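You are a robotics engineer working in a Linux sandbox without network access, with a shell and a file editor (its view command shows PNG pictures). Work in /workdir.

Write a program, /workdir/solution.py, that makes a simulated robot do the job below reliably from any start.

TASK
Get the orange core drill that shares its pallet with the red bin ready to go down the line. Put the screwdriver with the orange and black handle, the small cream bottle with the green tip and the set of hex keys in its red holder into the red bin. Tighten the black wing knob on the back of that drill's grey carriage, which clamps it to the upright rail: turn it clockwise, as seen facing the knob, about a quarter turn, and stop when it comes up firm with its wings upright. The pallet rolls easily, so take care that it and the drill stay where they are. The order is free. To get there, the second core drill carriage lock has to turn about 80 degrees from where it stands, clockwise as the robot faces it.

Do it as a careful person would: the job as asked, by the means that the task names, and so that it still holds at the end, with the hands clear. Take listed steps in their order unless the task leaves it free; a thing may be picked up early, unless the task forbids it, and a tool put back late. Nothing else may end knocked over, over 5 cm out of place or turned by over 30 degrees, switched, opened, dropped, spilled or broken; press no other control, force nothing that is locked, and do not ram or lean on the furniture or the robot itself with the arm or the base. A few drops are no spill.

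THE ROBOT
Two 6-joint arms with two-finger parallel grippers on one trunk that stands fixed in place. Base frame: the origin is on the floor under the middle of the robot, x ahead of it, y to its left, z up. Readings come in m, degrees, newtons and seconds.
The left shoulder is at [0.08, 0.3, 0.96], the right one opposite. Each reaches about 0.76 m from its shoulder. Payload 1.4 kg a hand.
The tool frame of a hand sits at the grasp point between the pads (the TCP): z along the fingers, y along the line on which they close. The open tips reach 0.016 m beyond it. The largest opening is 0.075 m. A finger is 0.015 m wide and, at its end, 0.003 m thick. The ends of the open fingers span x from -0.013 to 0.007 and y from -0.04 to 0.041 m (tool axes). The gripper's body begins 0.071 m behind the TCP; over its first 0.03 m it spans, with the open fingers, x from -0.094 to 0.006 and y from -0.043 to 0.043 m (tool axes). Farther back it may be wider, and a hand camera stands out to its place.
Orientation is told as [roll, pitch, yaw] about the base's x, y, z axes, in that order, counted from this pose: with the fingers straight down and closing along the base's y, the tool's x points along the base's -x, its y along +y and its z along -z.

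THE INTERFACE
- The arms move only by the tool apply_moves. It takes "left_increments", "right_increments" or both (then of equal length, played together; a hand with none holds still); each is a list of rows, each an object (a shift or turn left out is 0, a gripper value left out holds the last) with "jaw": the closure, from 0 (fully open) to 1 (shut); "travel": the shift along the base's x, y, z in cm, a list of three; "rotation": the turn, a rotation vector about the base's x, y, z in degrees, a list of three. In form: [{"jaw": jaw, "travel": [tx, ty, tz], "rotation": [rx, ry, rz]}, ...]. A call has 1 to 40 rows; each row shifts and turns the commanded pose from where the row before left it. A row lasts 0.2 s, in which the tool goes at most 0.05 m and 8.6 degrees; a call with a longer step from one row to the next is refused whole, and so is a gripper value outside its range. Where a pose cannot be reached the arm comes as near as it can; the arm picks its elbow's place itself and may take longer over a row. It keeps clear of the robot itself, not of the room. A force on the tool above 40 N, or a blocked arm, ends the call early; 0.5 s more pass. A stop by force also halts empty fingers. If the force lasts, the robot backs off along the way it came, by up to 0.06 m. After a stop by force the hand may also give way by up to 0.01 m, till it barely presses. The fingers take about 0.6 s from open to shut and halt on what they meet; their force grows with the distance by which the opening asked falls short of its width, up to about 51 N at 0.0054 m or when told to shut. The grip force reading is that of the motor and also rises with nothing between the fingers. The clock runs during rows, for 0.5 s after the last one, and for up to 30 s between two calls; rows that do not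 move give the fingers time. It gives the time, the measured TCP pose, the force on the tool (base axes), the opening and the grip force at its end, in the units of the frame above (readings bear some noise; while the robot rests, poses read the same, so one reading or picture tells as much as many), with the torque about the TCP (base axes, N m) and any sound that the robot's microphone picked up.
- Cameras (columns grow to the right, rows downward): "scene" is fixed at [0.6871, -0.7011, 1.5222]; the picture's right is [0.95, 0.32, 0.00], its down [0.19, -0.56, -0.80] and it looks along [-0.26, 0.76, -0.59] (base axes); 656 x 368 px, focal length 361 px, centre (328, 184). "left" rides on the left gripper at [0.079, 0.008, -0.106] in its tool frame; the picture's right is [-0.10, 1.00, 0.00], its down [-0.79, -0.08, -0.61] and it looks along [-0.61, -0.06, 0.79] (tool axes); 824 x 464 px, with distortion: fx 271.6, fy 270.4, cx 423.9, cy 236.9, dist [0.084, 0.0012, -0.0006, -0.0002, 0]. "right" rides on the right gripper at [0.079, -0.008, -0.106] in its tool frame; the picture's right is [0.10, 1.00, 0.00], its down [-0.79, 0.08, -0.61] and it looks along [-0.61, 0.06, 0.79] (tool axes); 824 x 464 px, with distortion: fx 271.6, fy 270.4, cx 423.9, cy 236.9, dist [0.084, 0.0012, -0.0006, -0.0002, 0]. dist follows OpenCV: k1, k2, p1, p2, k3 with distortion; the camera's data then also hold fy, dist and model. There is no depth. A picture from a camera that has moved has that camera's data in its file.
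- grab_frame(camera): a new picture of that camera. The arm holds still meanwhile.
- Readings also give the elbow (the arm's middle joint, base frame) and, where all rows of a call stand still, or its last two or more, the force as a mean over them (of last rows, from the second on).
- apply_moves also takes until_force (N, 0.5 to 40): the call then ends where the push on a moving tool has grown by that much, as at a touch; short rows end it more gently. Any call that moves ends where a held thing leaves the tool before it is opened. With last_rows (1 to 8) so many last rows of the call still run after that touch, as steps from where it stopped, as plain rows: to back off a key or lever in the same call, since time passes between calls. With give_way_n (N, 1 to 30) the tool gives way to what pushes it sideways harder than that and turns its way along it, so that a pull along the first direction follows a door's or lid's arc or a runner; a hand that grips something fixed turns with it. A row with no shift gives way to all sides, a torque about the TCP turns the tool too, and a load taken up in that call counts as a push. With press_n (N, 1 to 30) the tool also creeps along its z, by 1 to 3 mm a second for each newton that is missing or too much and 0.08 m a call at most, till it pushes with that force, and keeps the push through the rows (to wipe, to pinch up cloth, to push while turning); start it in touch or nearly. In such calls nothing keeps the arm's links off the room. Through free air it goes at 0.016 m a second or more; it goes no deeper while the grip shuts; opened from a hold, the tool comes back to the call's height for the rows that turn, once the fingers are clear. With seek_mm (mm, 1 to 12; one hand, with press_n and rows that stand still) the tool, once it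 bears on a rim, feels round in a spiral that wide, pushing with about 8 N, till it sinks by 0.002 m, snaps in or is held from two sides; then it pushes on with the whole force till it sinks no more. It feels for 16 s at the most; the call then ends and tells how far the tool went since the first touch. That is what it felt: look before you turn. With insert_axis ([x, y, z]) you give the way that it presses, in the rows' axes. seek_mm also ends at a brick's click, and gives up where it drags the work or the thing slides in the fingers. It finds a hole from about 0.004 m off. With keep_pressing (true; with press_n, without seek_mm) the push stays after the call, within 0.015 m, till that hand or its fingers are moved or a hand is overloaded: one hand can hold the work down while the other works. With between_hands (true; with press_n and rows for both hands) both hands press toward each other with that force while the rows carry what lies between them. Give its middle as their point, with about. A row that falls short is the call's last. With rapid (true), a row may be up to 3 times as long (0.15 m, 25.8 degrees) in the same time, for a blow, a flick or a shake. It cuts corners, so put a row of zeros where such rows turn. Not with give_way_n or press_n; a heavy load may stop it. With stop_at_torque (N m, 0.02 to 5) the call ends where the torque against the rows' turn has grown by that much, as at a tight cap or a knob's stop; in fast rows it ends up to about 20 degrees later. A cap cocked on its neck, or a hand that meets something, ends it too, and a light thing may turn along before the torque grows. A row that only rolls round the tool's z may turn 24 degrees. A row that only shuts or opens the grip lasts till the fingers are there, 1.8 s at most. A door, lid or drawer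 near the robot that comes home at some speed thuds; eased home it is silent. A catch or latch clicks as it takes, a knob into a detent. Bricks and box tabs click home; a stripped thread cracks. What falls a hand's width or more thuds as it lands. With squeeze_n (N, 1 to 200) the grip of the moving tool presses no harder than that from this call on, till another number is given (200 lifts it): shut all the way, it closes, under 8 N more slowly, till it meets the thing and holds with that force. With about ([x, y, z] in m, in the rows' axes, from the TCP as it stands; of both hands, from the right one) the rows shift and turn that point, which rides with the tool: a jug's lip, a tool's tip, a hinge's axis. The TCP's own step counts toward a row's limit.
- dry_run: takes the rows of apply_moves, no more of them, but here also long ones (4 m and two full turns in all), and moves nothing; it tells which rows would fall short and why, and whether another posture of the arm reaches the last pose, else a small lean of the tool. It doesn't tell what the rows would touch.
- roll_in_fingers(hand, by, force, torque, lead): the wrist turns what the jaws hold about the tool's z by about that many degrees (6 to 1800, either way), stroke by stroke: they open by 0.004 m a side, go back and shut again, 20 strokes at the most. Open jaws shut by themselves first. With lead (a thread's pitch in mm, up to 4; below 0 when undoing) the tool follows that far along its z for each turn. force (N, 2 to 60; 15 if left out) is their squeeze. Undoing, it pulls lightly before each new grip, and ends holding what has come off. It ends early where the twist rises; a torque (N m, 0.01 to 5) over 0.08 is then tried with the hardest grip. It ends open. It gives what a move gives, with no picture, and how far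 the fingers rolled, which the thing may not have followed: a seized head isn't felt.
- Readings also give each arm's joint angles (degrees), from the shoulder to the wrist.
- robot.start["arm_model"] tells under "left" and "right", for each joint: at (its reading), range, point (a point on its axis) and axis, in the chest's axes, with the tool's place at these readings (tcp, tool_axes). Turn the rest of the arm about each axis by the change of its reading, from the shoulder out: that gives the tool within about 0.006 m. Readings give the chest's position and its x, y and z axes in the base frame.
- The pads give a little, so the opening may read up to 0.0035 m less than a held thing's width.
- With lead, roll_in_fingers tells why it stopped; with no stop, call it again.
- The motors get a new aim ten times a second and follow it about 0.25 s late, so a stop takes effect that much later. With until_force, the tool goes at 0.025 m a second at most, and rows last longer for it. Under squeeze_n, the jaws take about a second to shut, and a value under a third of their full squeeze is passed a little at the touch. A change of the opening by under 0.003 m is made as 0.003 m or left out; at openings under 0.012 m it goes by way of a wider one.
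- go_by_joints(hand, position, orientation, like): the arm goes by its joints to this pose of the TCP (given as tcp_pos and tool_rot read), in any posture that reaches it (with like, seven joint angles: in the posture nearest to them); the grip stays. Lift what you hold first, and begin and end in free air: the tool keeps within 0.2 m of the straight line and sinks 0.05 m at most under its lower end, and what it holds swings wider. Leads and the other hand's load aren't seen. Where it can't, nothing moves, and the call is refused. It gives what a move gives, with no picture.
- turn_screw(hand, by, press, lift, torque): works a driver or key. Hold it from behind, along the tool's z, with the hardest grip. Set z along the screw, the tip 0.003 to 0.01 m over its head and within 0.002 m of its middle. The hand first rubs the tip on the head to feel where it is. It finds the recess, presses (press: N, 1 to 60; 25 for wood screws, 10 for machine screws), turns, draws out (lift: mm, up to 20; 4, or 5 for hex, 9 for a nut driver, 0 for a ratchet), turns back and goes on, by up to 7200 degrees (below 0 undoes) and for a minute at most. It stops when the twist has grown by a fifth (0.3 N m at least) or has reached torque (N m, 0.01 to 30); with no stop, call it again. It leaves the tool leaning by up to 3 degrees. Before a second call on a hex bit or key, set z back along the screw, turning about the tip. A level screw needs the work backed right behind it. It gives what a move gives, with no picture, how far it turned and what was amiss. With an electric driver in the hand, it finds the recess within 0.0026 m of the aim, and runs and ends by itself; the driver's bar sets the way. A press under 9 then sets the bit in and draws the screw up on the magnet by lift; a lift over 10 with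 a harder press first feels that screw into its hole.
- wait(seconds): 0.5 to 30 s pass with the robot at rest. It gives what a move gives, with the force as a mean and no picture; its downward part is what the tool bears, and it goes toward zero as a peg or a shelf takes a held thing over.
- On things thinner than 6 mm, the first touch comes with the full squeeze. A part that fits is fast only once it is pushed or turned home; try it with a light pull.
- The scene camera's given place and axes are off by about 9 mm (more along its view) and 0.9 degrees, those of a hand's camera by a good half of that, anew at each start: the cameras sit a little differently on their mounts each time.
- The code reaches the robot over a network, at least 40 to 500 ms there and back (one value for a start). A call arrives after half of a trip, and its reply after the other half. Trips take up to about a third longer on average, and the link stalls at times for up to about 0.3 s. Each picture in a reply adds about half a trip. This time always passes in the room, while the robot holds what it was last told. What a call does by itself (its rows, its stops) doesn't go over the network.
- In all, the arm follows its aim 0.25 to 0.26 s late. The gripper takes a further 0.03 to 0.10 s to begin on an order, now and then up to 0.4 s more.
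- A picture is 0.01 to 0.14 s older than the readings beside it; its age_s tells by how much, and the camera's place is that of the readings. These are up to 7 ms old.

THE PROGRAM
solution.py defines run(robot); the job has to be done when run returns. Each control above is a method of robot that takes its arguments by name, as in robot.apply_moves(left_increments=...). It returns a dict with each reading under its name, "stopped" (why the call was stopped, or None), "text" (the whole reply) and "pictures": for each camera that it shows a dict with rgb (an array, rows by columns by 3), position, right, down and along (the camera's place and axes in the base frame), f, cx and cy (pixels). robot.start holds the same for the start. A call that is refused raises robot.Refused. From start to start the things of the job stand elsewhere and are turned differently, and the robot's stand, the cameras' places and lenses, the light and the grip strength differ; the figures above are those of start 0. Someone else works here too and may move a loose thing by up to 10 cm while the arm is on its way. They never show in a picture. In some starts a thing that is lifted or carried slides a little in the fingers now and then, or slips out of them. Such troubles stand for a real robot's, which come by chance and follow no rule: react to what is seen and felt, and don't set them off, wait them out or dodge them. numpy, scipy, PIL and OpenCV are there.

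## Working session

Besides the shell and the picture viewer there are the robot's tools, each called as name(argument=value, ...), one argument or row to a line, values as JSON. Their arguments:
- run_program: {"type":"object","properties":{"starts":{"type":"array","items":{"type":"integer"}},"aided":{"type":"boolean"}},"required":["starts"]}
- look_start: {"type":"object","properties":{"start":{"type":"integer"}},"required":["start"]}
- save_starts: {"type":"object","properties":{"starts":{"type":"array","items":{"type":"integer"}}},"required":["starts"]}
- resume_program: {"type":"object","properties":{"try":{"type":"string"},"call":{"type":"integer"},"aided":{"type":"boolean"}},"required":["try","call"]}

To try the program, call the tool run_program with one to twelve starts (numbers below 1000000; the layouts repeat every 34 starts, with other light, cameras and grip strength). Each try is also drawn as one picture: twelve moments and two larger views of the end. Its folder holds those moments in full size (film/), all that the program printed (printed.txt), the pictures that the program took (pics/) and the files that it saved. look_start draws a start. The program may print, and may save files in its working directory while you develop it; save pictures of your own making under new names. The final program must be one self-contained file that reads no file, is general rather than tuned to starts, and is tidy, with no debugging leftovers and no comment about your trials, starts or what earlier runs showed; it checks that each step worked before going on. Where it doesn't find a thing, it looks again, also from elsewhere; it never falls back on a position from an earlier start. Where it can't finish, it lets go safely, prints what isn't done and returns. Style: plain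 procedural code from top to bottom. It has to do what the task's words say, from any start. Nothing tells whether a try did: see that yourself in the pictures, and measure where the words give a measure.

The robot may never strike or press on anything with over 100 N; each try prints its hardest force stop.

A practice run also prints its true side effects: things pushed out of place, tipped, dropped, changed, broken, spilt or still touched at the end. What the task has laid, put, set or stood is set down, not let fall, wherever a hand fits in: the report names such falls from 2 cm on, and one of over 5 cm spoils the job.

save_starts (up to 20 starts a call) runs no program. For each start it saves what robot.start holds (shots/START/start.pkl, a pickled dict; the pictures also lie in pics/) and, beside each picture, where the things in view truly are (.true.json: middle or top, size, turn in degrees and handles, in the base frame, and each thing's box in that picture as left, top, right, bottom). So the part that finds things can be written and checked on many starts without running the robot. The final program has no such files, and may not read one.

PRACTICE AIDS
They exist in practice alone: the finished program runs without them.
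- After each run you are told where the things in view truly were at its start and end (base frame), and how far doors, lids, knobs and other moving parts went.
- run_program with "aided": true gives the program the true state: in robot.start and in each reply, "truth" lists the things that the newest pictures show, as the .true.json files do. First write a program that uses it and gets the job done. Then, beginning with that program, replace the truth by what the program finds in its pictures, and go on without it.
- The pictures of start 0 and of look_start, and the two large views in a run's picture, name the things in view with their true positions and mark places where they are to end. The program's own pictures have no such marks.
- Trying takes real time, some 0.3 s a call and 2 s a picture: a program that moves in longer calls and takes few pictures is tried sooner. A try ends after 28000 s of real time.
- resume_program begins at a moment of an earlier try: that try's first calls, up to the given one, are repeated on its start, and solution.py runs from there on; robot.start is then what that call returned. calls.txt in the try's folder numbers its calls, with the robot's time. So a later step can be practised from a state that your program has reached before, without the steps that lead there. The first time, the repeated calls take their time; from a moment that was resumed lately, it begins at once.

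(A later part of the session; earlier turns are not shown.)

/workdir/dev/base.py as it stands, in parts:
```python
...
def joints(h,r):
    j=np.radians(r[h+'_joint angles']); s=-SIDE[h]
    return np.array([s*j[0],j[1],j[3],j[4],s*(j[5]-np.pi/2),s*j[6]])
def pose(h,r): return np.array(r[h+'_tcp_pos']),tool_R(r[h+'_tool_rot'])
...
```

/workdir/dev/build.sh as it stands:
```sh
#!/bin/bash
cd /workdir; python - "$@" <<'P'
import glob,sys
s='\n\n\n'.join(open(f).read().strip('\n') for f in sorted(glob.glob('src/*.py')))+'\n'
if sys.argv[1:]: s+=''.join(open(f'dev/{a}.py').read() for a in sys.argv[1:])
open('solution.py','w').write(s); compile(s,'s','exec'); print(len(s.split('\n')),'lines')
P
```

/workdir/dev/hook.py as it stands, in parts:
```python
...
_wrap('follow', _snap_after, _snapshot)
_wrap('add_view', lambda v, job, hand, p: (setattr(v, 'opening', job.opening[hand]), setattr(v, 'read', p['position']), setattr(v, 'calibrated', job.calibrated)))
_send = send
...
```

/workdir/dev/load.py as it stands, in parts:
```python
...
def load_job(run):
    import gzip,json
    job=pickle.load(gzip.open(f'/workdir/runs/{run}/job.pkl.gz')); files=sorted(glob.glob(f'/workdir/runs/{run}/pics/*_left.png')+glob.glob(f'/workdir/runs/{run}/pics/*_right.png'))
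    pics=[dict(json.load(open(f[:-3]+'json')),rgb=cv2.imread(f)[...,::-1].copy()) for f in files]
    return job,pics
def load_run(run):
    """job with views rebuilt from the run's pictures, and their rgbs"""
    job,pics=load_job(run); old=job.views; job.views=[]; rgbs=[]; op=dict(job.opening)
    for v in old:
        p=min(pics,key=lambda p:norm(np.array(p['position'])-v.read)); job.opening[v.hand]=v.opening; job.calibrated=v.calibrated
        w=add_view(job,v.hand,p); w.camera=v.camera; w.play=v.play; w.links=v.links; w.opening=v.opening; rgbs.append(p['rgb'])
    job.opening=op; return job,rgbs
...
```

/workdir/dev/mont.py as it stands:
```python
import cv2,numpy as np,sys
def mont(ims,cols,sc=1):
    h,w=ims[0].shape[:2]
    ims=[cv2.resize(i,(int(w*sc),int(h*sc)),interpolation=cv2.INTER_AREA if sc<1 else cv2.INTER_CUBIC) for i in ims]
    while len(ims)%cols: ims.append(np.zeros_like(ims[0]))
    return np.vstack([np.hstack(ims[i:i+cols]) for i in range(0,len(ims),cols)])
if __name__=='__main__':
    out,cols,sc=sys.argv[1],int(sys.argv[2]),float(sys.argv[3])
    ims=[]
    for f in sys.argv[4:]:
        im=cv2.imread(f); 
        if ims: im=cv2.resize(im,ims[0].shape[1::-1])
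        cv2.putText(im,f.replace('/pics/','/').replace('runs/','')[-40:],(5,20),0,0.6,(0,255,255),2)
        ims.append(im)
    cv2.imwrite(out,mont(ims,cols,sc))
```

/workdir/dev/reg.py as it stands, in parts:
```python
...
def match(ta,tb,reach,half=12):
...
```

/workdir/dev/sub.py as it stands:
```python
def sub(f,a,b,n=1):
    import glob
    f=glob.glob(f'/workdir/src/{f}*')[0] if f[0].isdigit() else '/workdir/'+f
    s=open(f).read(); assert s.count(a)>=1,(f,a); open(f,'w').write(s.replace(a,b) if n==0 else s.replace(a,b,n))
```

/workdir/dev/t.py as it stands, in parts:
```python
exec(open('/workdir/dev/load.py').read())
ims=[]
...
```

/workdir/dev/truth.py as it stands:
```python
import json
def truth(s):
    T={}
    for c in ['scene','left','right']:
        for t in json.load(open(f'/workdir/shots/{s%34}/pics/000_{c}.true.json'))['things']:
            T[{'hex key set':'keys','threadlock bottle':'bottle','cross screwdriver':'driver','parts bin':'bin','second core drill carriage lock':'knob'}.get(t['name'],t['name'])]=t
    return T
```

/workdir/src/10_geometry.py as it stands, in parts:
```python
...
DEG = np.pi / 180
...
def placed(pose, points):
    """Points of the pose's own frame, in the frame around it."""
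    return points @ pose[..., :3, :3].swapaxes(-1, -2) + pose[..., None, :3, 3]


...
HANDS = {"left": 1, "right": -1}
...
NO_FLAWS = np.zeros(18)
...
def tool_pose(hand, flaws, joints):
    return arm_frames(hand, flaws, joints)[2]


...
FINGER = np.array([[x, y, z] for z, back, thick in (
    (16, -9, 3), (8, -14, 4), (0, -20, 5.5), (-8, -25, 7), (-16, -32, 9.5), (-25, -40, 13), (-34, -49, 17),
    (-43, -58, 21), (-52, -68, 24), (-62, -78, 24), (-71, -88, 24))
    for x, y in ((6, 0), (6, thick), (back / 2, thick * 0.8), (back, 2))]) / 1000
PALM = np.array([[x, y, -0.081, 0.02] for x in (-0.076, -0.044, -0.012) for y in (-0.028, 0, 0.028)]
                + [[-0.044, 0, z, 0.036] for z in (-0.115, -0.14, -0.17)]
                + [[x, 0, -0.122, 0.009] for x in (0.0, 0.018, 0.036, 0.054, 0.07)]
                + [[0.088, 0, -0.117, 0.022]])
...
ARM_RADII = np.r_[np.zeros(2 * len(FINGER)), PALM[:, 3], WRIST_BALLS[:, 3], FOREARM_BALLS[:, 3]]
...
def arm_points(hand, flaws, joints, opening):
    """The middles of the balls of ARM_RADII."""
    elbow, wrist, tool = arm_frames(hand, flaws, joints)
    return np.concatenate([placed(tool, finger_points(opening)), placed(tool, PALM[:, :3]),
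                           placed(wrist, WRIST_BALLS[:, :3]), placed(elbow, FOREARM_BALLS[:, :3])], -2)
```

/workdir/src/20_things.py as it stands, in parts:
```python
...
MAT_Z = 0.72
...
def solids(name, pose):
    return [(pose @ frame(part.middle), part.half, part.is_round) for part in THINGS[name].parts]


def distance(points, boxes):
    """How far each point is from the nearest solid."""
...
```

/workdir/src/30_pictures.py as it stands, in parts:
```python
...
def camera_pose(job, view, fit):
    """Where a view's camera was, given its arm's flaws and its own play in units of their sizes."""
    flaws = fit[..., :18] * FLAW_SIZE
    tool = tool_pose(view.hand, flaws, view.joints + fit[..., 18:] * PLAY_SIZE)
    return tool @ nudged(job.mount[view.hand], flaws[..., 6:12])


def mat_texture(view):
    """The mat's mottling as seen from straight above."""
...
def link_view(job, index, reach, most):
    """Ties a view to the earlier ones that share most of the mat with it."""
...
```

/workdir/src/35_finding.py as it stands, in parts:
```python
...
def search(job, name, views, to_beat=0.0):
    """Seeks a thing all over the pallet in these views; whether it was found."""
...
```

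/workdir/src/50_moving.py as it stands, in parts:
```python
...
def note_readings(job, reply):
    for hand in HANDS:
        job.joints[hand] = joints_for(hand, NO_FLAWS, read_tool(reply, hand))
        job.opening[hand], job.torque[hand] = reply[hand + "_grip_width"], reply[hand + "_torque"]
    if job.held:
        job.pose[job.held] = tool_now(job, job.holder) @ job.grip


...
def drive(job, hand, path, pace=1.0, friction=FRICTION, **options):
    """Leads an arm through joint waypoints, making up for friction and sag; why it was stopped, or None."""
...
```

View /workdir/out/a.png

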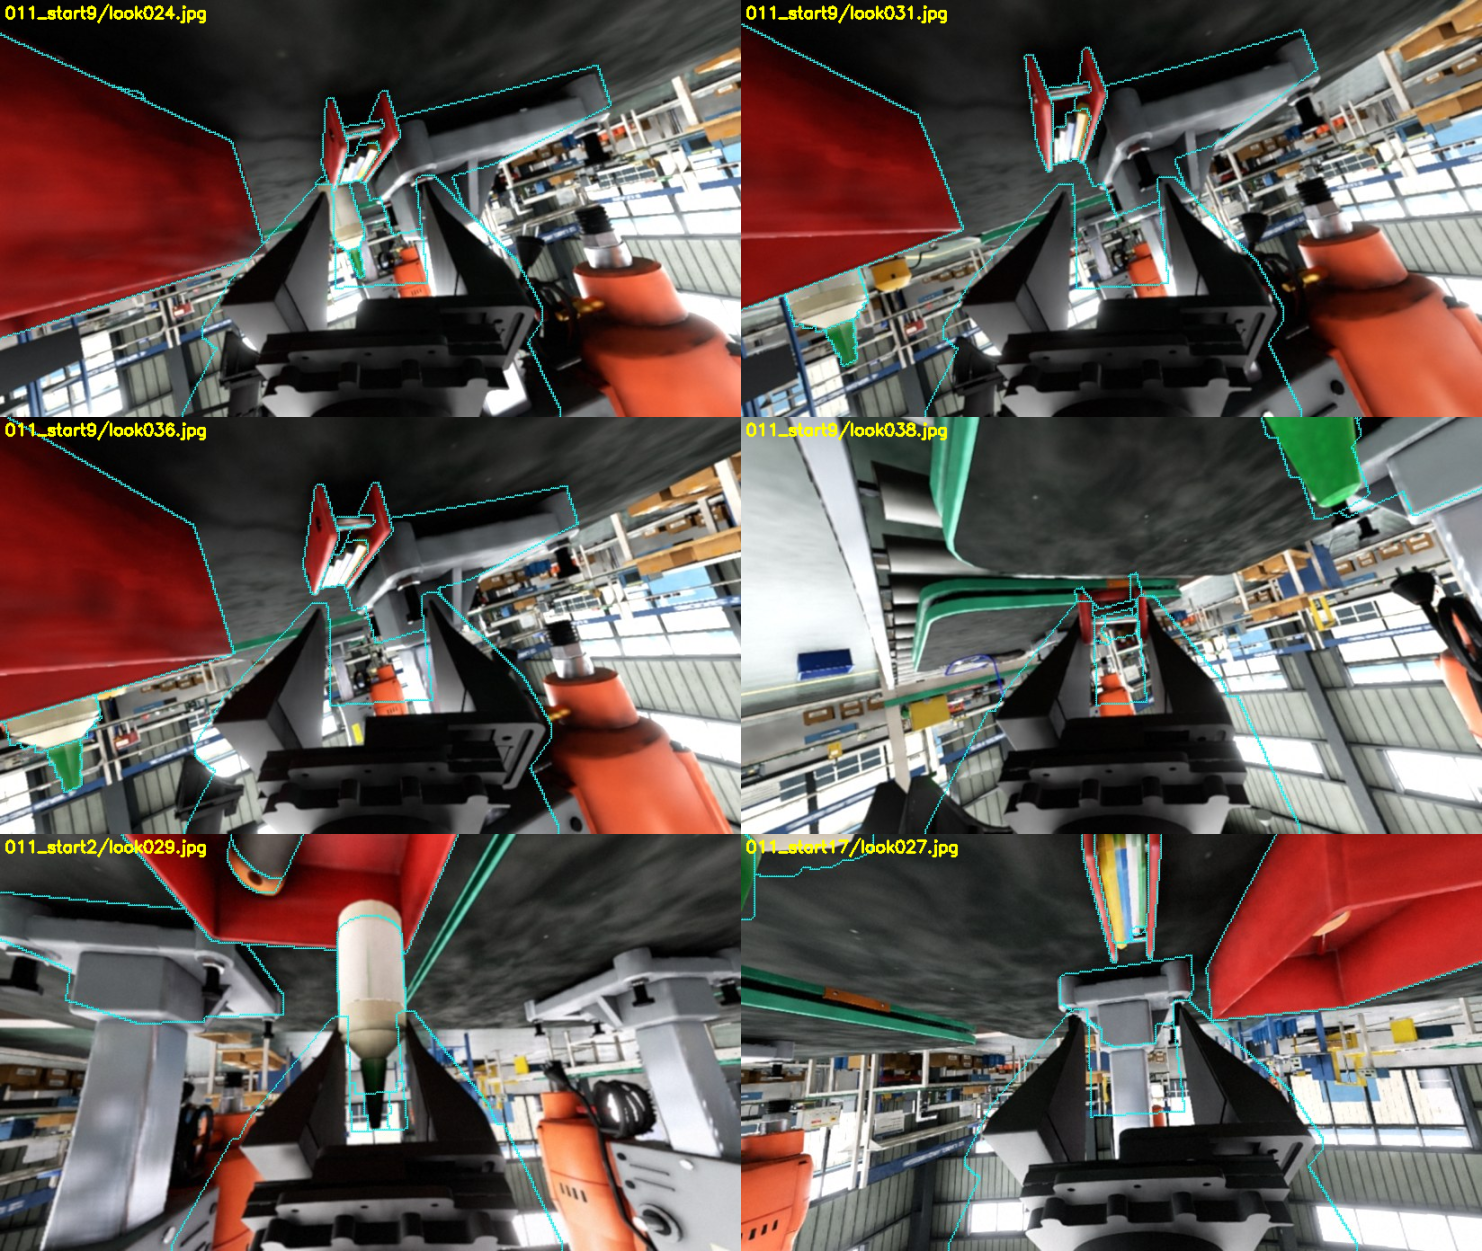

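```bash
cd /workdir; cat > dev/near.py <<'E'
import sys; sys.path.insert(0,'/workdir/dev')
from load import *
import gzip
run,t0,t1=sys.argv[1],float(sys.argv[2]),float(sys.argv[3])
job=pickle.load(gzip.open(f'/workdir/runs/{run}/job.pkl.gz'))
names=['fing']*(2*len(FINGER))+[f'palm{np.round(p*1000).astype(int)}' for p in PALM]+['wrist']*3+['fore']*4
vi=int(sys.argv[4]); sn=[s for s in job.snapshots if s['view']==vi][-1]
job.pose=sn['pose']; job.lost=sn['lost']; job.flaws=sn['flaws']
for d in job.drives:
    if t0<=d['t']<=t1:
        h=d['hand']; pts=arm_points(h,job.flaws[h],d['joints'],0.06); o=[]
        for n in ('bin','drill','mat'):
            dist=(pts[:,2]-MAT_Z if n=='mat' else distance(pts,solids(n,job.pose[n])))-ARM_RADII
            k=dist.argmin(); o.append(f'{n} {dist[k]*1000:.0f} {names[k]}')
        T=tool_pose(h,job.flaws[h],d['joints'])
        print(f"{d['t']:.0f}",h,(T[:3,3]*1000).round(),'cam',(placed(T,PALM[-1:,:3])[0]*1000).round(),np.degrees(d['joints']).round(),'lag',np.degrees(d['aim']-d['joints']).round(1),d['F'],d['M'],'|',' | '.join(o))
E
python dev/near.py 011_start9 171 181 24;echo; python dev/near.py 011_start9 239 266 31; echo;python dev/near.py 011_start9 296 331 37; grep -n "" runs/011_start9/calls.txt | sed -n '76,84p' | cut -c1-150
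```

```text
172 left [666.  71. 828.] cam [627. 212. 837.] [-15.  72.  36.  31.  35.  53.] lag [-0.1  0.3 -0.4  0.2  0.6  0.2] [-13.7, 3.2, -0.2] [0.05, -0.03, 0.03] | bin 34 fing | drill 45 fing | mat 86 fing
175 left [676.  68. 785.] cam [637. 209. 792.] [-15.  80.  30.  28.  35.  53.] lag [-0.1  0.3  0.8 -0.3  0.5 -0.5] [-10.9, 2.2, 1.4] [0.06, -0.11, -0.01] | bin 14 fing | drill 23 fing | mat 42 fing
179 left [676.  73. 740.] cam [638. 215. 746.] [-14.  86.  27.  25.  37.  53.] lag [-0.7  4.6 -9.4  5.3 -1.1  0.5] [-3.7, 1.7, -2.8] [-0.02, 0.1, -0.02] | bin 9 fing | drill 26 fing | mat -1 fing

240 left [675.  66. 850.] cam [632. 206. 858.] [-16.  70.  35.  29.  32.  52.] lag [0.3 1.7 0.6 0.3 1.4 0.1] [-1.8, 0.2, -0.6] [0.04, 0.04, 0.06] | bin 61 fing | drill 53 palm[-76  28 -81  20] | mat 106 fing
244 left [685.  65. 811.] cam [642. 205. 817.] [-16.  76.  34.  24.  32.  52.] lag [ 0.3  3.  -0.2  0.9  1.2 -0.3] [-4.9, 0.7, 1.5] [0.04, 0.01, 0.06] | bin 39 fing | drill 31 fing | mat 67 fing
248 left [698.  65. 785.] cam [653. 204. 787.] [-15.  83.  26.  22.  33.  52.] lag [ 0.2  7.6 -8.   6.5  0.3 -0.4] [-8.6, 2.5, 2.6] [-0.03, 0.01, -0.06] | bin 33 fing | drill 20 fing | mat 41 fing
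250 left [698.  61. 774.] cam [654. 201. 777.] [-16.  85.  25.  22.  33.  52.] lag [ 0.1  6.4 -6.8  7.4  0.3 -0.4] [8.2, -2.0, 1.4] [-0.01, 0.19, 0.02] | bin 29 fing | drill 17 fing | mat 30 fing
252 left [698.  62. 775.] cam [654. 202. 777.] [-15.  85.  25.  22.  33.  51.] lag [ 0.3  6.3 -6.7  7.2  0.4 -0.3] [8.6, -2.8, 0.4] [0.02, 0.16, 0.08] | bin 30 fing | drill 18 fing | mat 30 fing
255 left [690.  66. 765.] cam [646. 205. 770.] [-15.  85.  26.  23.  33.  51.] lag [ 0.2  6.4 -7.7  5.7  0.2 -0.2] [-9.3, 2.3, 2.5] [-0.02, 0.04, 0.02] | bin 23 fing | drill 21 fing | mat 21 fing
257 left [695.  64. 771.] cam [651. 204. 774.] [-15.  85.  25.  23.  33.  52.] lag [ 0.2  6.1 -6.7  6.4  0.1 -0.4] [10.8, -3.2, -1.0] [0.05, 0.1, 0.05] | bin 28 fing | drill 19 fing | mat 27 fing
259 left [697.  56. 869.] cam [654. 196. 868.] [-16.  74.  26.  28.  33.  52.] lag [ 0.  -0.9  5.7 -1.4  0.3 -0.7] [-9.3, 2.2, 1.4] [-0.03, -0.04, -0.06] | bin 87 fing | drill 36 palm[-76  28 -81  20] | mat 124 fing
263 left [697.  55. 877.] cam [654. 195. 876.] [-16.  74.  24.  29.  33.  51.] lag [ 0.1 -0.8  7.1 -2.6  0.5 -0.5] [5.1, -0.9, 1.1] [0.01, 0.0, -0.05] | bin 94 fing | drill 34 palm[-76  28 -81  20] | mat 132 fing
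265 left [694.  64. 872.] cam [649. 203. 877.] [-16.  74.  24.  32.  31.  53.] lag [  3.3 -55.7  63.9  44.7 -42.8  17.6] [4.8, -1.8, -1.2] [0.05, 0.03, 0.01] | bin 89 fing | drill 38 palm[-76  28 -81  20] | mat 127 fing

296 left [672.  67. 844.] cam [618. 203. 851.] [-16.  69.  38.  26.  31.  46.] lag [ 0.   3.5 -3.7  1.7 -0.1 -0.6] [-10.1, 2.7, 0.5] [0.02, -0.03, -0.03] | bin 55 fing | drill 54 fing | mat 102 fing
300 left [675.  65. 793.] cam [621. 201. 800.] [-16.  74.  41.  19.  31.  46.] lag [ 0.   3.5 -3.9  2.4  0.5 -0.2] [-8.9, 1.9, 0.8] [0.05, -0.06, 0.05] | bin 21 fing | drill 24 fing | mat 52 fing
303 left [680.  68. 752.] cam [627. 204. 758.] [-16.  81.  36.  17.  32.  46.] lag [ 0.2  4.3 -6.   4.4  0.5  0.5] [4.7, -1.5, -0.2] [0.02, 0.05, 0.06] | bin 14 fing | drill 24 fing | mat 10 fing
305 left [678.  65. 751.] cam [626. 202. 758.] [-16.  81.  36.  17.  32.  46.] lag [-0.   4.8 -6.1  4.   0.6  0.5] [-8.3, 2.0, 2.0] [0.06, -0.09, 0.07] | bin 11 fing | drill 21 fing | mat 9 fing
306 left [678.  67. 749.] cam [626. 204. 757.] [-16.  82.  34.  19.  32.  47.] lag [ 0.2  3.9 -4.4  2.7  0.5  0.2] [6.0, -1.5, -0.9] [0.04, 0.03, 0.08] | bin 12 fing | drill 23 fing | mat 7 fing
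308 left [671.  67. 743.] cam [621. 204. 751.] [-16.  82.  35.  19.  33.  47.] lag [ 0.1  4.1 -5.7  2.2 -0.7 -0. ] [10.3, -2.4, -0.1] [0.15, 0.26, -0.22] | bin 7 fing | drill 22 fing | mat 2 fing
310 left [678.  65. 858.] cam [629. 202. 861.] [-16.  73.  29.  32.  33.  47.] lag [ 0.1 -0.4 -0.4 -1.5  0.1  0.1] [-7.2, 1.6, -3.1] [0.04, -0.03, 0.0] | bin 69 fing | drill 49 palm[-76  28 -81  20] | mat 116 fing
317 left [ 465. -186.  850.] cam [366. -80. 865.] [-54.  58.  58.  14. -14.   5.] lag [ 0.1  0.9  0.1 -2.5  0.5 -1.1] [1.3, -1.5, -0.5] [0.07, 0.11, -0.05] | bin 135 palm[  88    0 -117   22] | drill 226 fing | mat 107 fing
322 left [ 476. -193.  840.] cam [371. -92. 851.] [-54.  62.  53.  13. -16.   2.] lag [ 0.1  0.5 -0.  -2.7  0.6 -1.1] [-0.1, 0.5, -1.3] [0.07, 0.08, -0.04] | bin 133 palm[  88    0 -117   22] | drill 216 fing | mat 98 fing
323 left [ 472. -191.  830.] cam [367. -90. 844.] [-54.  62.  54.  13. -16.   2.] lag [ 0.2  0.8  0.5 -2.5  1.2 -1.2] [1.6, -0.7, 0.4] [0.06, 0.02, -0.02] | bin 131 palm[  88    0 -117   22] | drill 217 fing | mat 88 fing
324 left [ 472. -190.  828.] cam [367. -89. 843.] [-54.  62.  54.  13. -16.   2.] lag [ 0.2  0.6  0.5 -2.5  1.2 -1.1] [1.6, -1.8, 0.5] [0.06, 0.03, -0.01] | bin 131 palm[  88    0 -117   22] | drill 217 fing | mat 86 fing
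327 left [ 476. -194.  767.] cam [371. -93. 778.] [-55.  69.  56.   3. -16.   2.] lag [ 0.2  1.4 -1.1 -2.2  1.  -1.1] [-2.2, 3.7, 0.0] [0.08, 0.06, 0.02] | bin 121 palm[  88    0 -117   22] | drill 210 fing | mat 25 fing
329 left [ 474. -194.  762.] cam [370. -92. 774.] [-55.  69.  56.   3. -16.   2.] lag [ 0.1  1.6 -1.  -1.6  1.  -1.1] [-2.7, 4.0, 0.6] [0.07, 0.02, -0.04] | bin 122 palm[  88    0 -117   22] | drill 211 fing | mat 21 fing
76:76 167.4 s apply_moves
77:77 171.9 s apply_moves
78:78 172.1 s grab_frame
79:79 175.1 s apply_moves
80:80 175.3 s grab_frame
81:81 178.7 s apply_moves
82:82 181.2 s apply_moves
83:83 187.3 s apply_moves
84:84 188.5 s apply_moves
```

View /workdir/runs/011_start9/film/07_265s.png

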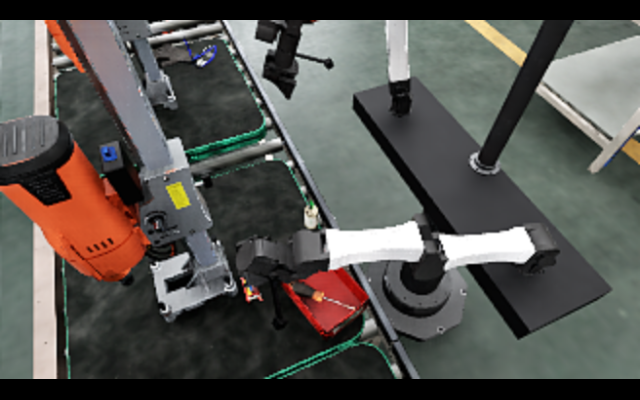

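```bash
cd /workdir; cat > /tmp/j.py <<'E'
import sys,re; sys.path.insert(0,'/workdir/dev')
from load import *
import gzip
job=pickle.load(gzip.open(f'/workdir/runs/011_start9/job.pkl.gz'))
for d in job.drives:
    if 171<d['t']<182 or 239<d['t']<272 or 326<d['t']<330:
        m=re.search(d['hand']+r'_joint angles: (\[.*?\])',d['text'])
        print(f"{d['t']:.0f}",len(d['rows']),np.degrees(d['joints']).round(1),m and m.group(1),'aim',np.degrees(d['aim']).round(1))
for d in job.drives:
    if 247<d['t']<249 or 264<d['t']<266: print(d['text'][:900]); print(d['rows'][:5])
print(open('/workdir/runs/011_start9/printed.txt').read()[:300])
import pickle
st=pickle.load(open('/workdir/shots/9/start.pkl','rb')); print([(j['range']) for j in st['arm_model']['left']['joints']] if isinstance(st['arm_model']['left'],dict) and 'joints' in st['arm_model']['left'] else st['arm_model']['left'])
E
python /tmp/j.py
```

```text
172 16 [-15.   71.7  35.7  30.5  35.1  53.3] [15.0, 71.9, 0.0, 35.4, 30.7, 54.8, -53.3] aim [-15.   72.1  35.3  30.7  35.7  53.4]
175 5 [-15.   79.8  29.9  27.6  35.4  53. ] [15.0, 79.8, 0.0, 29.9, 27.5, 54.7, -53.0] aim [-15.1  80.1  30.6  27.3  35.9  52.6]
179 5 [-14.2  86.2  27.   24.7  37.1  53.3] [14.2, 86.2, 0.0, 27.1, 24.7, 52.9, -53.4] aim [-14.9  90.8  17.6  30.1  36.   53.8]
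181 8 [-14.4  71.7  26.   34.3  36.5  53.4] [14.4, 71.6, 0.0, 26.2, 34.2, 53.5, -53.3] aim [-14.4  73.5  28.3  35.   36.9  53.1]
240 16 [-15.9  70.2  35.3  29.   32.2  52. ] [15.9, 70.2, 0.0, 35.2, 29.0, 57.8, -52.0] aim [-15.6  71.8  36.   29.3  33.6  52.1]
244 7 [-15.7  75.8  33.6  24.1  32.5  52.1] [15.7, 75.7, 0.0, 33.7, 24.0, 57.5, -52.1] aim [-15.3  78.8  33.4  25.   33.7  51.8]
248 8 [-15.3  82.9  26.3  22.3  33.3  51.6] [15.2, 83.0, 0.0, 26.0, 22.5, 56.7, -51.7] aim [-15.   90.5  18.3  28.8  33.6  51.3]
250 7 [-15.7  84.8  24.8  21.6  32.6  51.6] [15.7, 84.9, 0.0, 24.6, 21.8, 57.3, -51.6] aim [-15.6  91.2  18.   29.   32.9  51.2]
252 6 [-15.5  84.8  24.7  21.9  33.2  51.5] [15.5, 84.9, 0.0, 24.6, 21.9, 56.9, -51.5] aim [-15.2  91.2  18.   29.   33.5  51.2]
255 1 [-15.4  84.8  25.7  23.4  33.3  51.4] [15.4, 84.9, 0.0, 25.4, 23.6, 56.7, -51.5] aim [-15.2  91.2  18.   29.   33.5  51.2]
257 1 [-15.3  85.   24.7  22.6  33.5  51.6] [15.3, 85.1, 0.0, 24.5, 22.8, 56.5, -51.6] aim [-15.2  91.2  18.   29.   33.5  51.2]
259 9 [-16.1  74.5  25.9  28.3  32.9  51.6] [16.1, 74.5, 0.0, 25.8, 28.4, 57.1, -51.6] aim [-16.   73.5  31.6  26.8  33.2  50.9]
263 1 [-16.1  74.4  24.4  29.4  32.7  51.4] [16.1, 74.4, 0.0, 24.4, 29.4, 57.3, -51.4] aim [-16.   73.5  31.6  26.8  33.2  50.9]
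265 17 [-15.9  74.3  24.2  32.1  31.3  52.7] [15.9, 74.2, 0.0, 24.4, 32.0, 58.7, -52.7] aim [-12.6  18.5  88.1  76.8 -11.5  70.2]
269 14 [-13.3  16.1  82.7  80.2 -11.   71.1] [13.3, 16.0, 0.0, 82.7, 80.2, 101.0, -71.1] aim [-14.   16.   86.5  78.1 -12.   69.1]
327 12 [-54.5  68.9  56.2   2.5 -15.8   2.2] [54.5, 68.9, 0.0, 56.2, 2.5, 105.9, -2.1] aim [-54.3  70.3  55.1   0.3 -14.9   1.1]
329 5 [-54.5  69.3  56.1   2.6 -15.5   1.9] [54.5, 69.3, 0.0, 56.1, 2.6, 105.6, -1.8] aim [-54.4  70.9  55.1   1.  -14.6   0.8]
time_s: 248.4
left_tcp_pos: [0.7081, 0.0584, 0.7949]
left_tool_rot: [33.2, -48.6, -97.6]
left_ft_force: [-8.6, 2.5, 2.6]
left_torque: [-0.03, 0.01, -0.06]
left_grip_width: 0.0612
left_finger_force: 0.0
left_joint angles: [15.2, 83.0, 0.0, 26.0, 22.5, 56.7, -51.7]
left_elbow: [0.3321, 0.2258, 0.9919]
right_tcp_pos: [0.3815, -0.4506, 0.9318]
right_tool_rot: [0.0, -20.1, -24.7]
right_ft_force: [0.4, 0.7, -1.8]
right_torque: [-0.04, -0.02, -0.05]
right_grip_width: 0.05
right_finger_force: 0.0
right_joint angles: [-25.1, 10.0, 0.0, 104.6, 45.3, 89.9, -0.3]
right_elbow: [0.1199, -0.3281, 1.2201]
left joints allow a turn about the tool's z of: [60.0, 0.0]
chest position: [-0.0001, 0.0001, 0.9599]
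chest axes: [[1.0, 0.0, 0.0], [0.0, 1.0, 0.0], [0.0, 0.0, 1.0]]
stops so far: 1, the hardest at 40 N
[{'travel': [0.4202792499294561, 0.012851409966382898, 1.3146426422857016], 'rotation': [-0.01686230305640147, -1.2664090619942767, 0.31874598876264193]}, {'travel': [0.33969704979024407, 0.022618218233642906, 0.9907290216990106], 'rotation': [-0.015169519605077566, -1.0106572216687817, 0.28784076103189865]}, {'travel': [-0.0756680286226552, 0.046824826833943844, -1.3773694803299708], 'rotation': [0.039093694968010816, 0.7921677601359297, 0.025494956481573995]}, {'travel': [0.1464070503630066, -0.020275409317821458, -0.8668584108626809], 'rotation': [-0.1364232449491942, -0.01986024969714456, 0.017996538558565495]}, {'travel': [-0.07306602476303548, 0.04633156617986495, -1.3774148336236247], 'rotation': [0.039489394544043106, 0.7906652806510687, 0.02364090085735943]}]
time_s: 264.7
left_tcp_pos: [0.7043, 0.058, 0.8822]
left_tool_rot: [35.7, -46.8, -99.1]
left_ft_force: [4.8, -1.8, -1.2]
left_torque: [0.05, 0.03, 0.01]
left_grip_width: 0.0
left_finger_force: 0.0
left_joint angles: [15.9, 74.2, 0.0, 24.4, 32.0, 58.7, -52.7]
left_elbow: [0.3231, 0.2249, 1.0321]
left hand out of reach, approached as far as the arm can: row 3 (row 3: the arm is stretched; short by 0.021 m and 2.0 degrees)
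right_tcp_pos: [0.382, -0.4508, 0.9325]
right_tool_rot: [-0.1, -20.2, -24.7]
right_ft_force: [-0.4, 0.3, -0.9]
right_torque: [0.0, 0.01, 0.01]
right_grip_width: 0.05
right_finger_force: 0.1
right_joint angles: [-25.1, 10.0, 0.0, 104.5, 45.3, 90.0, -0.3]
right_elbow: [0.1199, -0.3281, 1.2201]
left joints allow a turn about the tool's z of: [60.0, 0.0]
chest position: [-0.0001, 0.0001, 0.9599]
chest axes: [[1.0, 0.0, 0.0], [0.0, 1.0, 0.0], [0.0, 0.0, 1.0]]
stops so far: 2, 
[{'travel': [1.2221896570876578, 0.12651306861683337, 3.8100515465141593], 'rotation': [-0.1318473784848546, -4.249316053977691, 0.37001567998219825]}, {'travel': [0.5531308929808021, 1.4716574031393286, 3.6663744174400437], 'rotation': [2.425859984309927, -3.4882053355871703, 1.98918284241076]}, {'travel': [0.2458352296158317, 1.634394806897653, 3.646746321715655], 'rotation': [2.622704378629343, -3.3034402369851046, 2.1379461481904287]}, {'travel': [-0.03942828466042547, 1.708099659330592, 3.6211016071855173], 'rotation': [2.660321438384021, -3.159661734082232, 2.1887835963159956]}, {'travel': [-0.3973215684713982, 2.064986243606157, 2.7725444144480527], 'rotation': [3.6403947044850056, -2.300862607985544, 2.1331884076243015]}]
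Trying again: the left arm was stopped: stopped in row 5 (left hand): the force on the tool passed its limit at 40 N (the readings are from after the stop); the commanded pose is now the measured one.
Trying again: the fingers missed the hex keys.
Trying again: the left arm was stopped: stopped in r
{'at': [0.24, 26.7, 0.0, 93.03, 59.81, 90.42, -0.3], 'range': [[-148.0, 173.0], [-88.0, 118.0], [0.0, 0.0], [2.0, 175.0], [-88.0, 88.0], [2.0, 178.0], [-118.0, 118.0]], 'point': [[0.06, 0.3, -0.0409], [0.08, 0.2999, 0.0], [0.08, 0.2999, 0.0], [0.1986, 0.2994, 0.2358], [0.4411, 0.2984, 0.1664], [0.4812, 0.2982, 0.0927], [0.442, 0.2987, 0.0571]], 'axis': [[0.0, 0.0, -1.0], [0.0042, 1.0, 0.0], [0.0, 0.0, 0.0], [0.0042, 1.0, 0.0], [0.0042, 1.0, 0.0], [1.0, -0.0042, 0.0079], [-0.008, -0.0072, 0.9999]], 'slides': [False, False, False, False, False, False, False], 'tcp': [0.399, 0.3, -0.0742], 'tool_axes': [[-0.9999, 0.0094, -0.0079], [0.0093, 0.9999, 0.0073], [0.008, 0.0072, -0.9999]]}
```

View /workdir/runs/011_start9/look032.jpg

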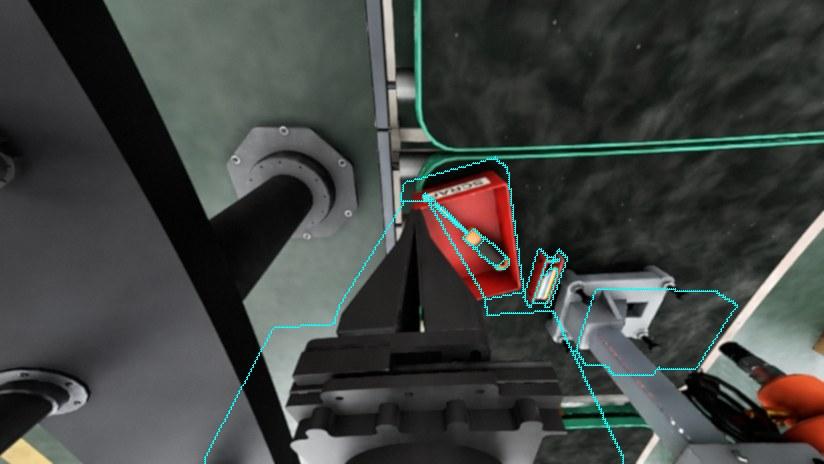

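```bash
cd /workdir; cat > /tmp/j.py <<'E'
import sys,re; sys.path.insert(0,'/workdir/dev')
from load import *
import gzip
for run in sorted(os.listdir('/workdir/runs'))[-8:]:
    job=pickle.load(gzip.open(f'/workdir/runs/{run}/job.pkl.gz'))
    for d in job.drives:
        for l in d['text'].split('\n'):
            if not re.match(r'(time_s|left_|right_|chest|stops so far|left joints|right joints)',l): print(run,f"{d['t']:.0f}",l[:220])
job=pickle.load(gzip.open(f'/workdir/runs/011_start9/job.pkl.gz'))
print(np.degrees(job.views[32].joints), job.views[32].play)
for d in job.drives:
    if 268<d['t']<280: print(d['t'],d['hand'],np.degrees(d['before']),np.degrees(d['joints']),np.degrees(d['aim']))
E
python /tmp/j.py; grep -h age_s runs/011_start9/pics/*_left.json | head -0; python - <<'E'
import json,glob
for f in sorted(glob.glob('/workdir/runs/011_start9/pics/1[12]*_left.json')): print(f[-14:],json.load(open(f)).get('age_s'))
E
```

```text
010_start12 115 stopped in row 6 (right hand): the torque grew by the amount asked; the commanded pose is now the measured one
010_start16 98 stopped in row 11 (right hand): the torque grew by the amount asked; the commanded pose is now the measured one
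010_start16 170 stopped in row 7 (left hand): the torque grew by the amount asked; the commanded pose is now the measured one
011_start17 111 right hand out of reach, approached as far as the arm can: row 1 (row 1: the arm can't take that pose from this posture; short by 0.0 m and 3.0 degrees)
011_start17 619 stopped in row 7 (left hand): the force on the tool changed by as much as was asked; the commanded pose now lies on the row's line, as far along as the tool got
011_start9 179 stopped in row 5 (left hand): the force on the tool passed its limit at 40 N (the readings are from after the stop); the commanded pose is now the measured one
011_start9 265 left hand out of reach, approached as far as the arm can: row 3 (row 3: the arm is stretched; short by 0.021 m and 2.0 degrees)
011_start9 265 stopped in row 3 (left hand): the force on the tool passed its limit at 40 N (the readings are from after the stop); the commanded pose is now the measured one
011_start9 608 stopped in row 9 (left hand): the force on the tool changed by as much as was asked; the commanded pose now lies on the row's line, as far along as the tool got
[-13.3   16.12  82.5   80.22 -10.94  71.1 ] [0. 0. 0. 0. 0. 0.]
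268.8 left [-15.89  74.27  24.19  32.1   31.26  52.67] [-13.29  16.07  82.69  80.21 -11.04  71.11] [-14.04  16.03  86.5   78.08 -12.02  69.12]
274.2 left [-13.29  16.07  82.69  80.21 -11.04  71.11] [-13.34  15.72  83.81  79.94 -11.1   70.79] [-14.04  16.03  86.5   78.08 -12.02  69.12]
278.0 left [-13.34  15.72  83.81  79.94 -11.1   70.79] [-12.28  66.69  39.89  51.33  44.68  72.33] [-12.69  69.98  35.84  53.15  44.49  72.39]
```

```bash
cd /workdir; cat > /tmp/j.py <<'E'
import sys,re; sys.path.insert(0,'/workdir/dev')
from load import *
import gzip
for run in sorted(os.listdir('/workdir/runs'))[-8:]:
    job=pickle.load(gzip.open(f'/workdir/runs/{run}/job.pkl.gz')); o=[]
    for i,v in enumerate(job.views[2:]):
        d=min((np.abs(d['joints']-v.joints).max() for d in job.drives if d['hand']==v.hand))
        o.append(f'{np.degrees(d):.2f}/{np.abs(v.play).max():.1f}')
    print(run,' '.join(o[:36]))
E
python /tmp/j.py
cat > dev/resync.py <<'E'

def run(robot):
    job = SimpleNamespace(robot=robot, joints={}, opening={}, torque={}, held=None, holder=None, flaws=dict.fromkeys(HANDS, NO_FLAWS))
    note_readings(job, robot.start); r = robot.start
    np.set_printoptions(precision=2, suppress=True)
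    print(np.degrees(job.joints['left']))
    q = job.joints['left']
    try:
        r = robot.go_by_joints(hand='left', position=list(r['left_tcp_pos']), orientation=list(r['left_tool_rot']), like=list(r['left_joint angles']))
    except robot.Refused as e:
        print('refused', e); return
    print(r['time_s'], [l for l in r['text'].split('\n') if not l.startswith(('left_', 'right_', 'chest'))])
    note_readings(job, r); print(np.degrees(job.joints['left']))
    job.aim, job.sag = dict(job.joints), dict.fromkeys(HANDS, np.zeros(6)); job.aim['left'] = q
    for g in ((-15, 50, 50, 50, 20, 50), (-10, 30, 80, 60, 0, 20), (-15, 45, 60, 50, 10, 40)):
        drive(job, 'left', [np.array(g) * DEG]); print(np.degrees(job.joints['left']), np.degrees(job.aim['left'] - job.joints['left']))
E
dev/build.sh resync
```

```text
010_start12 0.27/0.9 0.23/0.8 0.44/1.0 0.06/1.4 0.20/1.1 0.07/0.5 0.10/0.5 0.07/1.3 0.32/0.6 0.08/0.3 0.18/1.0 0.10/1.1 0.22/0.5 0.16/0.8 0.26/0.6 0.13/0.6 0.09/0.0 0.19/0.6 0.28/0.6 0.48/0.6 0.42/0.8 0.08/0.2 0.08/0.4 0.25/0.9 0.08/0.7 0.04/0.5 0.05/0.8 0.15/0.8 0.04/0.6
010_start16 0.12/0.9 0.23/1.1 0.30/1.0 0.10/2.0 0.10/1.0 0.22/1.0 0.18/1.0 0.16/1.9 0.15/0.8 0.43/1.0 0.11/1.5 0.26/0.9 0.36/0.8 0.13/0.6 0.10/1.1 0.26/0.7 0.18/0.7 0.18/1.1 0.18/0.9 0.36/0.5 0.36/0.0 0.22/0.0 0.31/0.0 0.24/0.0 0.17/0.0 0.25/0.0 0.32/0.0 0.06/0.5 0.13/2.6 0.14/0.6 0.10/0.4 0.07/0.5 0.05/0.5 0.33/0.6 0.20/0.4 0.22/1.2
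011_start10 0.27/1.3 0.29/1.2 0.39/0.8 0.08/1.6 0.18/1.0 0.36/0.5 0.21/0.8 0.15/1.2 0.28/0.9 0.05/1.3 0.10/0.8 0.15/1.0 0.06/0.8 0.16/1.3 0.31/0.8 0.49/0.4 0.35/0.0 0.10/0.6 0.07/0.6 0.18/0.8 0.12/0.6 0.08/0.5 0.72/0.6 0.09/0.0 0.14/1.0 0.25/0.5 0.15/0.6 0.22/1.2 0.22/0.4 0.04/0.7 0.13/0.2 0.15/0.5 0.09/0.5 0.07/0.8 0.05/0.2 0.13/0.3
011_start17 0.24/1.0 0.16/0.8 0.29/0.9 0.09/2.6 0.08/1.3 0.17/0.5 0.14/0.8 0.10/1.3 0.33/1.1 0.07/1.1 0.14/1.0 0.21/1.1 0.06/0.7 0.12/0.8 0.06/1.2 0.07/0.3 0.12/0.0 0.16/0.9 0.08/0.8 0.14/0.5 0.09/0.9 0.17/0.8 0.13/0.4 0.29/0.6 0.22/0.4 0.39/0.6 0.09/0.9 0.21/1.1 0.21/0.8 0.07/0.3 0.09/0.5 0.15/0.7 0.17/0.4 0.17/1.1 0.07/0.5 0.09/0.6
011_start2 0.10/1.0 0.12/0.4 0.21/1.2 0.12/1.6 0.13/1.1 0.14/0.8 0.19/0.2 0.25/1.4 0.14/0.5 0.42/1.2 0.10/1.0 0.27/1.1 0.21/0.6 0.18/1.0 0.16/0.7 0.13/0.9 0.24/0.0 0.20/1.0 0.16/1.5 0.14/0.3 0.20/0.6 0.11/0.5 0.18/0.4 0.22/0.3 0.20/0.4 0.12/0.4 0.09/0.3 0.11/0.7 0.11/1.1 0.07/0.8
011_start21 0.20/1.2 0.16/1.1 0.15/0.9 0.12/1.2 0.19/0.9 0.13/0.5 0.11/0.6 0.14/1.1 0.16/0.6 0.26/0.8 0.19/0.9 0.22/1.3 0.31/0.5 0.33/0.8 0.14/1.1 0.20/0.6 0.11/0.0 0.14/0.9 0.11/0.6 0.17/1.4 0.10/0.3 0.16/0.8 0.11/0.0 0.10/0.8 0.14/0.6 0.20/0.3 0.09/0.6 0.09/0.6 0.07/0.8
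011_start30 0.16/0.7 0.09/0.6 0.14/1.0 0.08/1.4 0.08/1.1 0.14/0.2 0.14/0.5 0.09/1.7 0.11/0.6 0.17/0.6 0.07/1.2 0.06/1.2 0.11/0.4 0.17/0.3 0.18/0.6 0.24/0.9 0.18/0.0 0.09/0.5 0.06/0.4 0.23/0.4 0.08/1.3 0.40/0.9 0.03/1.2 0.17/1.4 0.06/1.0 0.27/0.4 0.06/1.0 0.17/0.5 0.08/0.4 0.06/0.8
011_start9 0.27/1.8 0.26/1.3 0.35/1.3 0.19/1.6 0.45/1.1 0.15/1.4 0.42/0.8 0.13/1.5 0.15/0.8 0.22/0.8 0.09/1.0 0.24/0.9 0.33/0.8 0.19/1.4 0.10/0.5 0.17/0.6 0.19/0.0 0.09/0.8 0.22/0.4 1.13/1.4 0.58/0.8 0.29/0.3 0.45/0.8 0.08/0.9 0.18/1.1 0.17/1.0 0.12/1.2 0.12/0.7 0.48/0.5 0.11/1.1 0.19/0.0 0.38/1.3 0.44/0.9 0.10/0.5 0.17/0.6 0.39/1.7
1456 lines
```

resume_program(
  try="011_start9",
  call=82,
  aided=true,
)

```text
start 9: the program ran to its end; ended at 188 s after 4 calls; force stops 1, the hardest at 40 N; side effects: none; picture: runs/012_start9/film.png
truly, at the start (base frame, m): hex key set middle [0.687, 0.031, 0.734], turned 87.0 degrees; parts bin middle [0.525, 0.132, 0.755], turned -164.0 degrees; threadlock bottle middle [0.674, -0.089, 0.782], turned 70.0 degrees; cross screwdriver middle [0.492, -0.226, 0.735], turned -64.0 degrees; second core drill carriage lock middle [0.704, -0.042, 1.094], turned to 90.0 degrees (shut 0.0, open 180.0)
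truly, at the end (base frame, m): hex key set middle [0.687, 0.031, 0.734], turned 86.0 degrees; parts bin middle [0.52, 0.131, 0.755], turned -165.0 degrees; threadlock bottle middle [0.674, -0.089, 0.782], turned 71.0 degrees; cross screwdriver middle [0.524, 0.142, 0.739], turned 136.0 degrees; second core drill carriage lock middle [0.704, -0.042, 1.093], turned to 180.0 degrees (shut 0.0, open 180.0); core drill middle [0.82, -0.04, 1.13], turned 1.0 degrees; conveyor roller middle [0.795, 0.11, 0.637], turned to -0.4 degrees (shut 0.0, open 360.0); conveyor roller middle [0.795, 0.235, 0.637], turned to -0.4 degrees (shut 0.0, open 360.0); second core drill feed shaft middle [0.812, -0.04, 1.088], turned to 2.2 degrees (shut 0.0, open 360.0); second pallet turntable middle [0.795, -0.06, 0.708], turned to 0.1 degrees (shut 0.0, open 360.0); second core drill water valve middle [0.879, -0.055, 0.946], turned to 0.1 degrees (shut 0.0, open 80.0); conveyor roller middle [0.795, -0.015, 0.637], turned to -0.4 degrees (shut 0.0, open 360.0); line pallet middle [0.795, -0.06, 0.672], turned 0.0 degrees; conveyor roller middle [0.795, 0.362, 0.637], turned to -0.0 degrees (shut 0.0, open 360.0); second core drill carriage middle [0.882, -0.04, 1.103], slid to -0.0005 (shut 0.0, open 0.256); second core drill spindle middle [0.95, -0.038, 0.884], turned to -0.0 degrees (shut 0.0, open 360.0)
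truly, parts that move: second core drill carriage lock turns from 0 (shut) to 180 (open) degrees: 90 at the start, 90 to 180 on the way, 180 at the end; second core drill feed shaft turns from 0 (shut) to 360 (open) degrees: 1.3 at the start, 1.3 to 2.2 on the way, 2.2 at the end; second core drill switch turns from -25 (shut) to 25 (open) degrees: -25 at the start, -25 to -25 on the way, -25 at the end; second core drill carriage slides from 0 (shut) to 256 (open) mm: -0.3 at the start, -0.5 to -0.3 on the way, -0.5 at the end; second pallet turntable turns from 0 (shut) to 360 (open) degrees: -0 at the start, -0 to 0.1 on the way, 0.1 at the end; conveyor roller turns from 0 (shut) to 360 (open) degrees: -0 at the start, -0.4 to -0 on the way, -0.4 at the end; conveyor roller turns from 0 (shut) to 360 (open) degrees: -0 at the start, -0.4 to -0 on the way, -0.4 at the end; conveyor roller turns from 0 (shut) to 360 (open) degrees: -0 at the start, -0.4 to -0 on the way, -0.4 at the end
[-14.36  71.92  25.57  34.52  36.49  53.37]
182.1 ['time_s: 182.1', 'stops so far: 1, the hardest at 40 N']
[-14.3   71.51  25.34  34.73  36.54  53.31]
[-15.23  51.42  49.49  51.65  19.7   50.01] [-0.05 -2.27  0.91 -1.4  -0.05 -0.34]
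[-9.81 29.9  79.79 60.34 -0.17 20.01] [ 0.09 -0.75  0.61 -0.09 -0.18 -0.34]
[-15.19  44.84  60.21  49.77   9.86  39.91] [-0.09  1.01 -0.61 -0.02  0.49  0.42]
```

```bash
cd /workdir; cat > /tmp/j.py <<'E'
import sys,re; sys.path.insert(0,'/workdir/dev')
from load import *
job,rgbs=load_run('011_start9')
job.views=job.views[:16]+[job.views[32]]
for v in job.views: v.texture=mat_texture(v)
v=job.views[-1]; q0=v.joints.copy(); fit=np.r_[job.fit['left'],np.zeros(6)]
prev=np.radians([-15.89,74.27,24.19,32.1,31.26,52.67])
for s in (-.1,0,.05,.1,.15,.2,.3):
    v.joints=q0+(prev-q0)*s; v.camera=camera_pose(job,v,fit); link_view(job,16,25,6); print(s,len(v.links),[len(l[1]) for l in v.links])
for j in range(1,4):
  for a in (-10,-5,5,10):
    v.joints=q0+np.eye(6)[j]*a*DEG; v.camera=camera_pose(job,v,fit); link_view(job,16,25,6); print(j,a,len(v.links),[len(l[1]) for l in v.links])
E
python /tmp/j.py; ls runs/011_start9/pics | sed -n '/^11[0-9]/p;/^12[0-3]/p' | tr '\n' ' '; cat runs/011_start9/pics/120_left.json | head -c 900; sed -n '116,122p' runs/011_start9/calls.txt
```

```text
-0.1 0 []
0 0 []
0.05 3 [45, 17, 18]
0.1 6 [59, 37, 19, 16, 19, 13]
0.15 3 [36, 28, 16]
0.2 0 []
0.3 0 []
1 -10 5 [63, 22, 18, 14, 24]
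1 -5 6 [98, 55, 24, 34, 32, 30]
1 5 0 []
1 10 0 []
2 -10 2 [15, 13]
2 -5 6 [106, 81, 28, 37, 45, 38]
2 5 0 []
2 10 0 []
3 -10 4 [59, 19, 18, 22]
3 -5 6 [88, 52, 21, 27, 30, 26]
3 5 0 []
3 10 0 []
111_right.json 111_right.png 118_right.json 118_right.png 121_right.json 121_right.png 116 259.1 s apply_moves
117 262.9 s apply_moves
118 264.7 s apply_moves
119 268.8 s apply_moves
120 269.0 s grab_frame
121 274.2 s apply_moves
122 278.0 s apply_movescat: runs/011_start9/pics/120_left.json: No such file or directory
```

```bash
cd /workdir; python - <<'E'
import sys; sys.path.insert(0,'/workdir/dev')
from sub import sub
sub('/workdir/dev/hook.py',"""setattr(v, 'calibrated', job.calibrated)))""","""setattr(v, 'calibrated', job.calibrated), setattr(v, 'meta', {k: x for k, x in p.items() if k != 'rgb'}), cv2.imwrite(f'raw{len(job.views)-1:03d}.png', np.uint8(p['rgb'])[..., ::-1])))""")
sub('/workdir/dev/load.py',"""    job,pics=load_job(run); old=job.views; job.views=[]; rgbs=[]; op=dict(job.opening)
    for v in old:
        p=min(pics,key=lambda p:norm(np.array(p['position'])-v.read)); job""","""    job,pics=load_job(run); old=job.views; job.views=[]; rgbs=[]; op=dict(job.opening)
    for i,v in enumerate(old):
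        p=dict(v.meta,rgb=cv2.imread(f'/workdir/runs/{run}/raw{i:03d}.png')[...,::-1].copy()) if hasattr(v,'meta') else min(pics,key=lambda p:norm(np.array(p['position'])-v.read)); job""")
sub('/workdir/dev/load.py',"w.opening=v.opening;","w.opening=v.opening; w.real=norm(np.array(p['position'])-v.read)<2e-4;")
E
cat > /tmp/j.py <<'E'
import sys,re; sys.path.insert(0,'/workdir/dev')
from load import *
for run in sorted(os.listdir('/workdir/runs'))[-9:-1]:
    job,rgbs=load_run(run); print(run,''.join('x' if v.real else '.' for v in job.views), len(job.views))
print(job.snapshots[-1]['truth'])
E
python /tmp/j.py
```

```text
Traceback (most recent call last):
  File "<stdin>", line 3, in <module>
  File "/workdir/dev/sub.py", line 4, in sub
    s=open(f).read(); assert s.count(a)>=1,(f,a); open(f,'w').write(s.replace(a,b) if n==0 else s.replace(a,b,n))
      ~~~~^^^
FileNotFoundError: [Errno 2] No such file or directory: '/workdir//workdir/dev/hook.py'
Traceback (most recent call last):
  File "/tmp/j.py", line 4, in <module>
    job,rgbs=load_run(run); print(run,''.join('x' if v.real else '.' for v in job.views), len(job.views))
                                      ~~~~~~~^^^^^^^^^^^^^^^^^^^^^^^^^^^^^^^^^^^^^^^^^^^
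  File "/tmp/j.py", line 4, in <genexpr>
    job,rgbs=load_run(run); print(run,''.join('x' if v.real else '.' for v in job.views), len(job.views))
                                                     ^^^^^^
AttributeError: 'types.SimpleNamespace' object has no attribute 'real'
```

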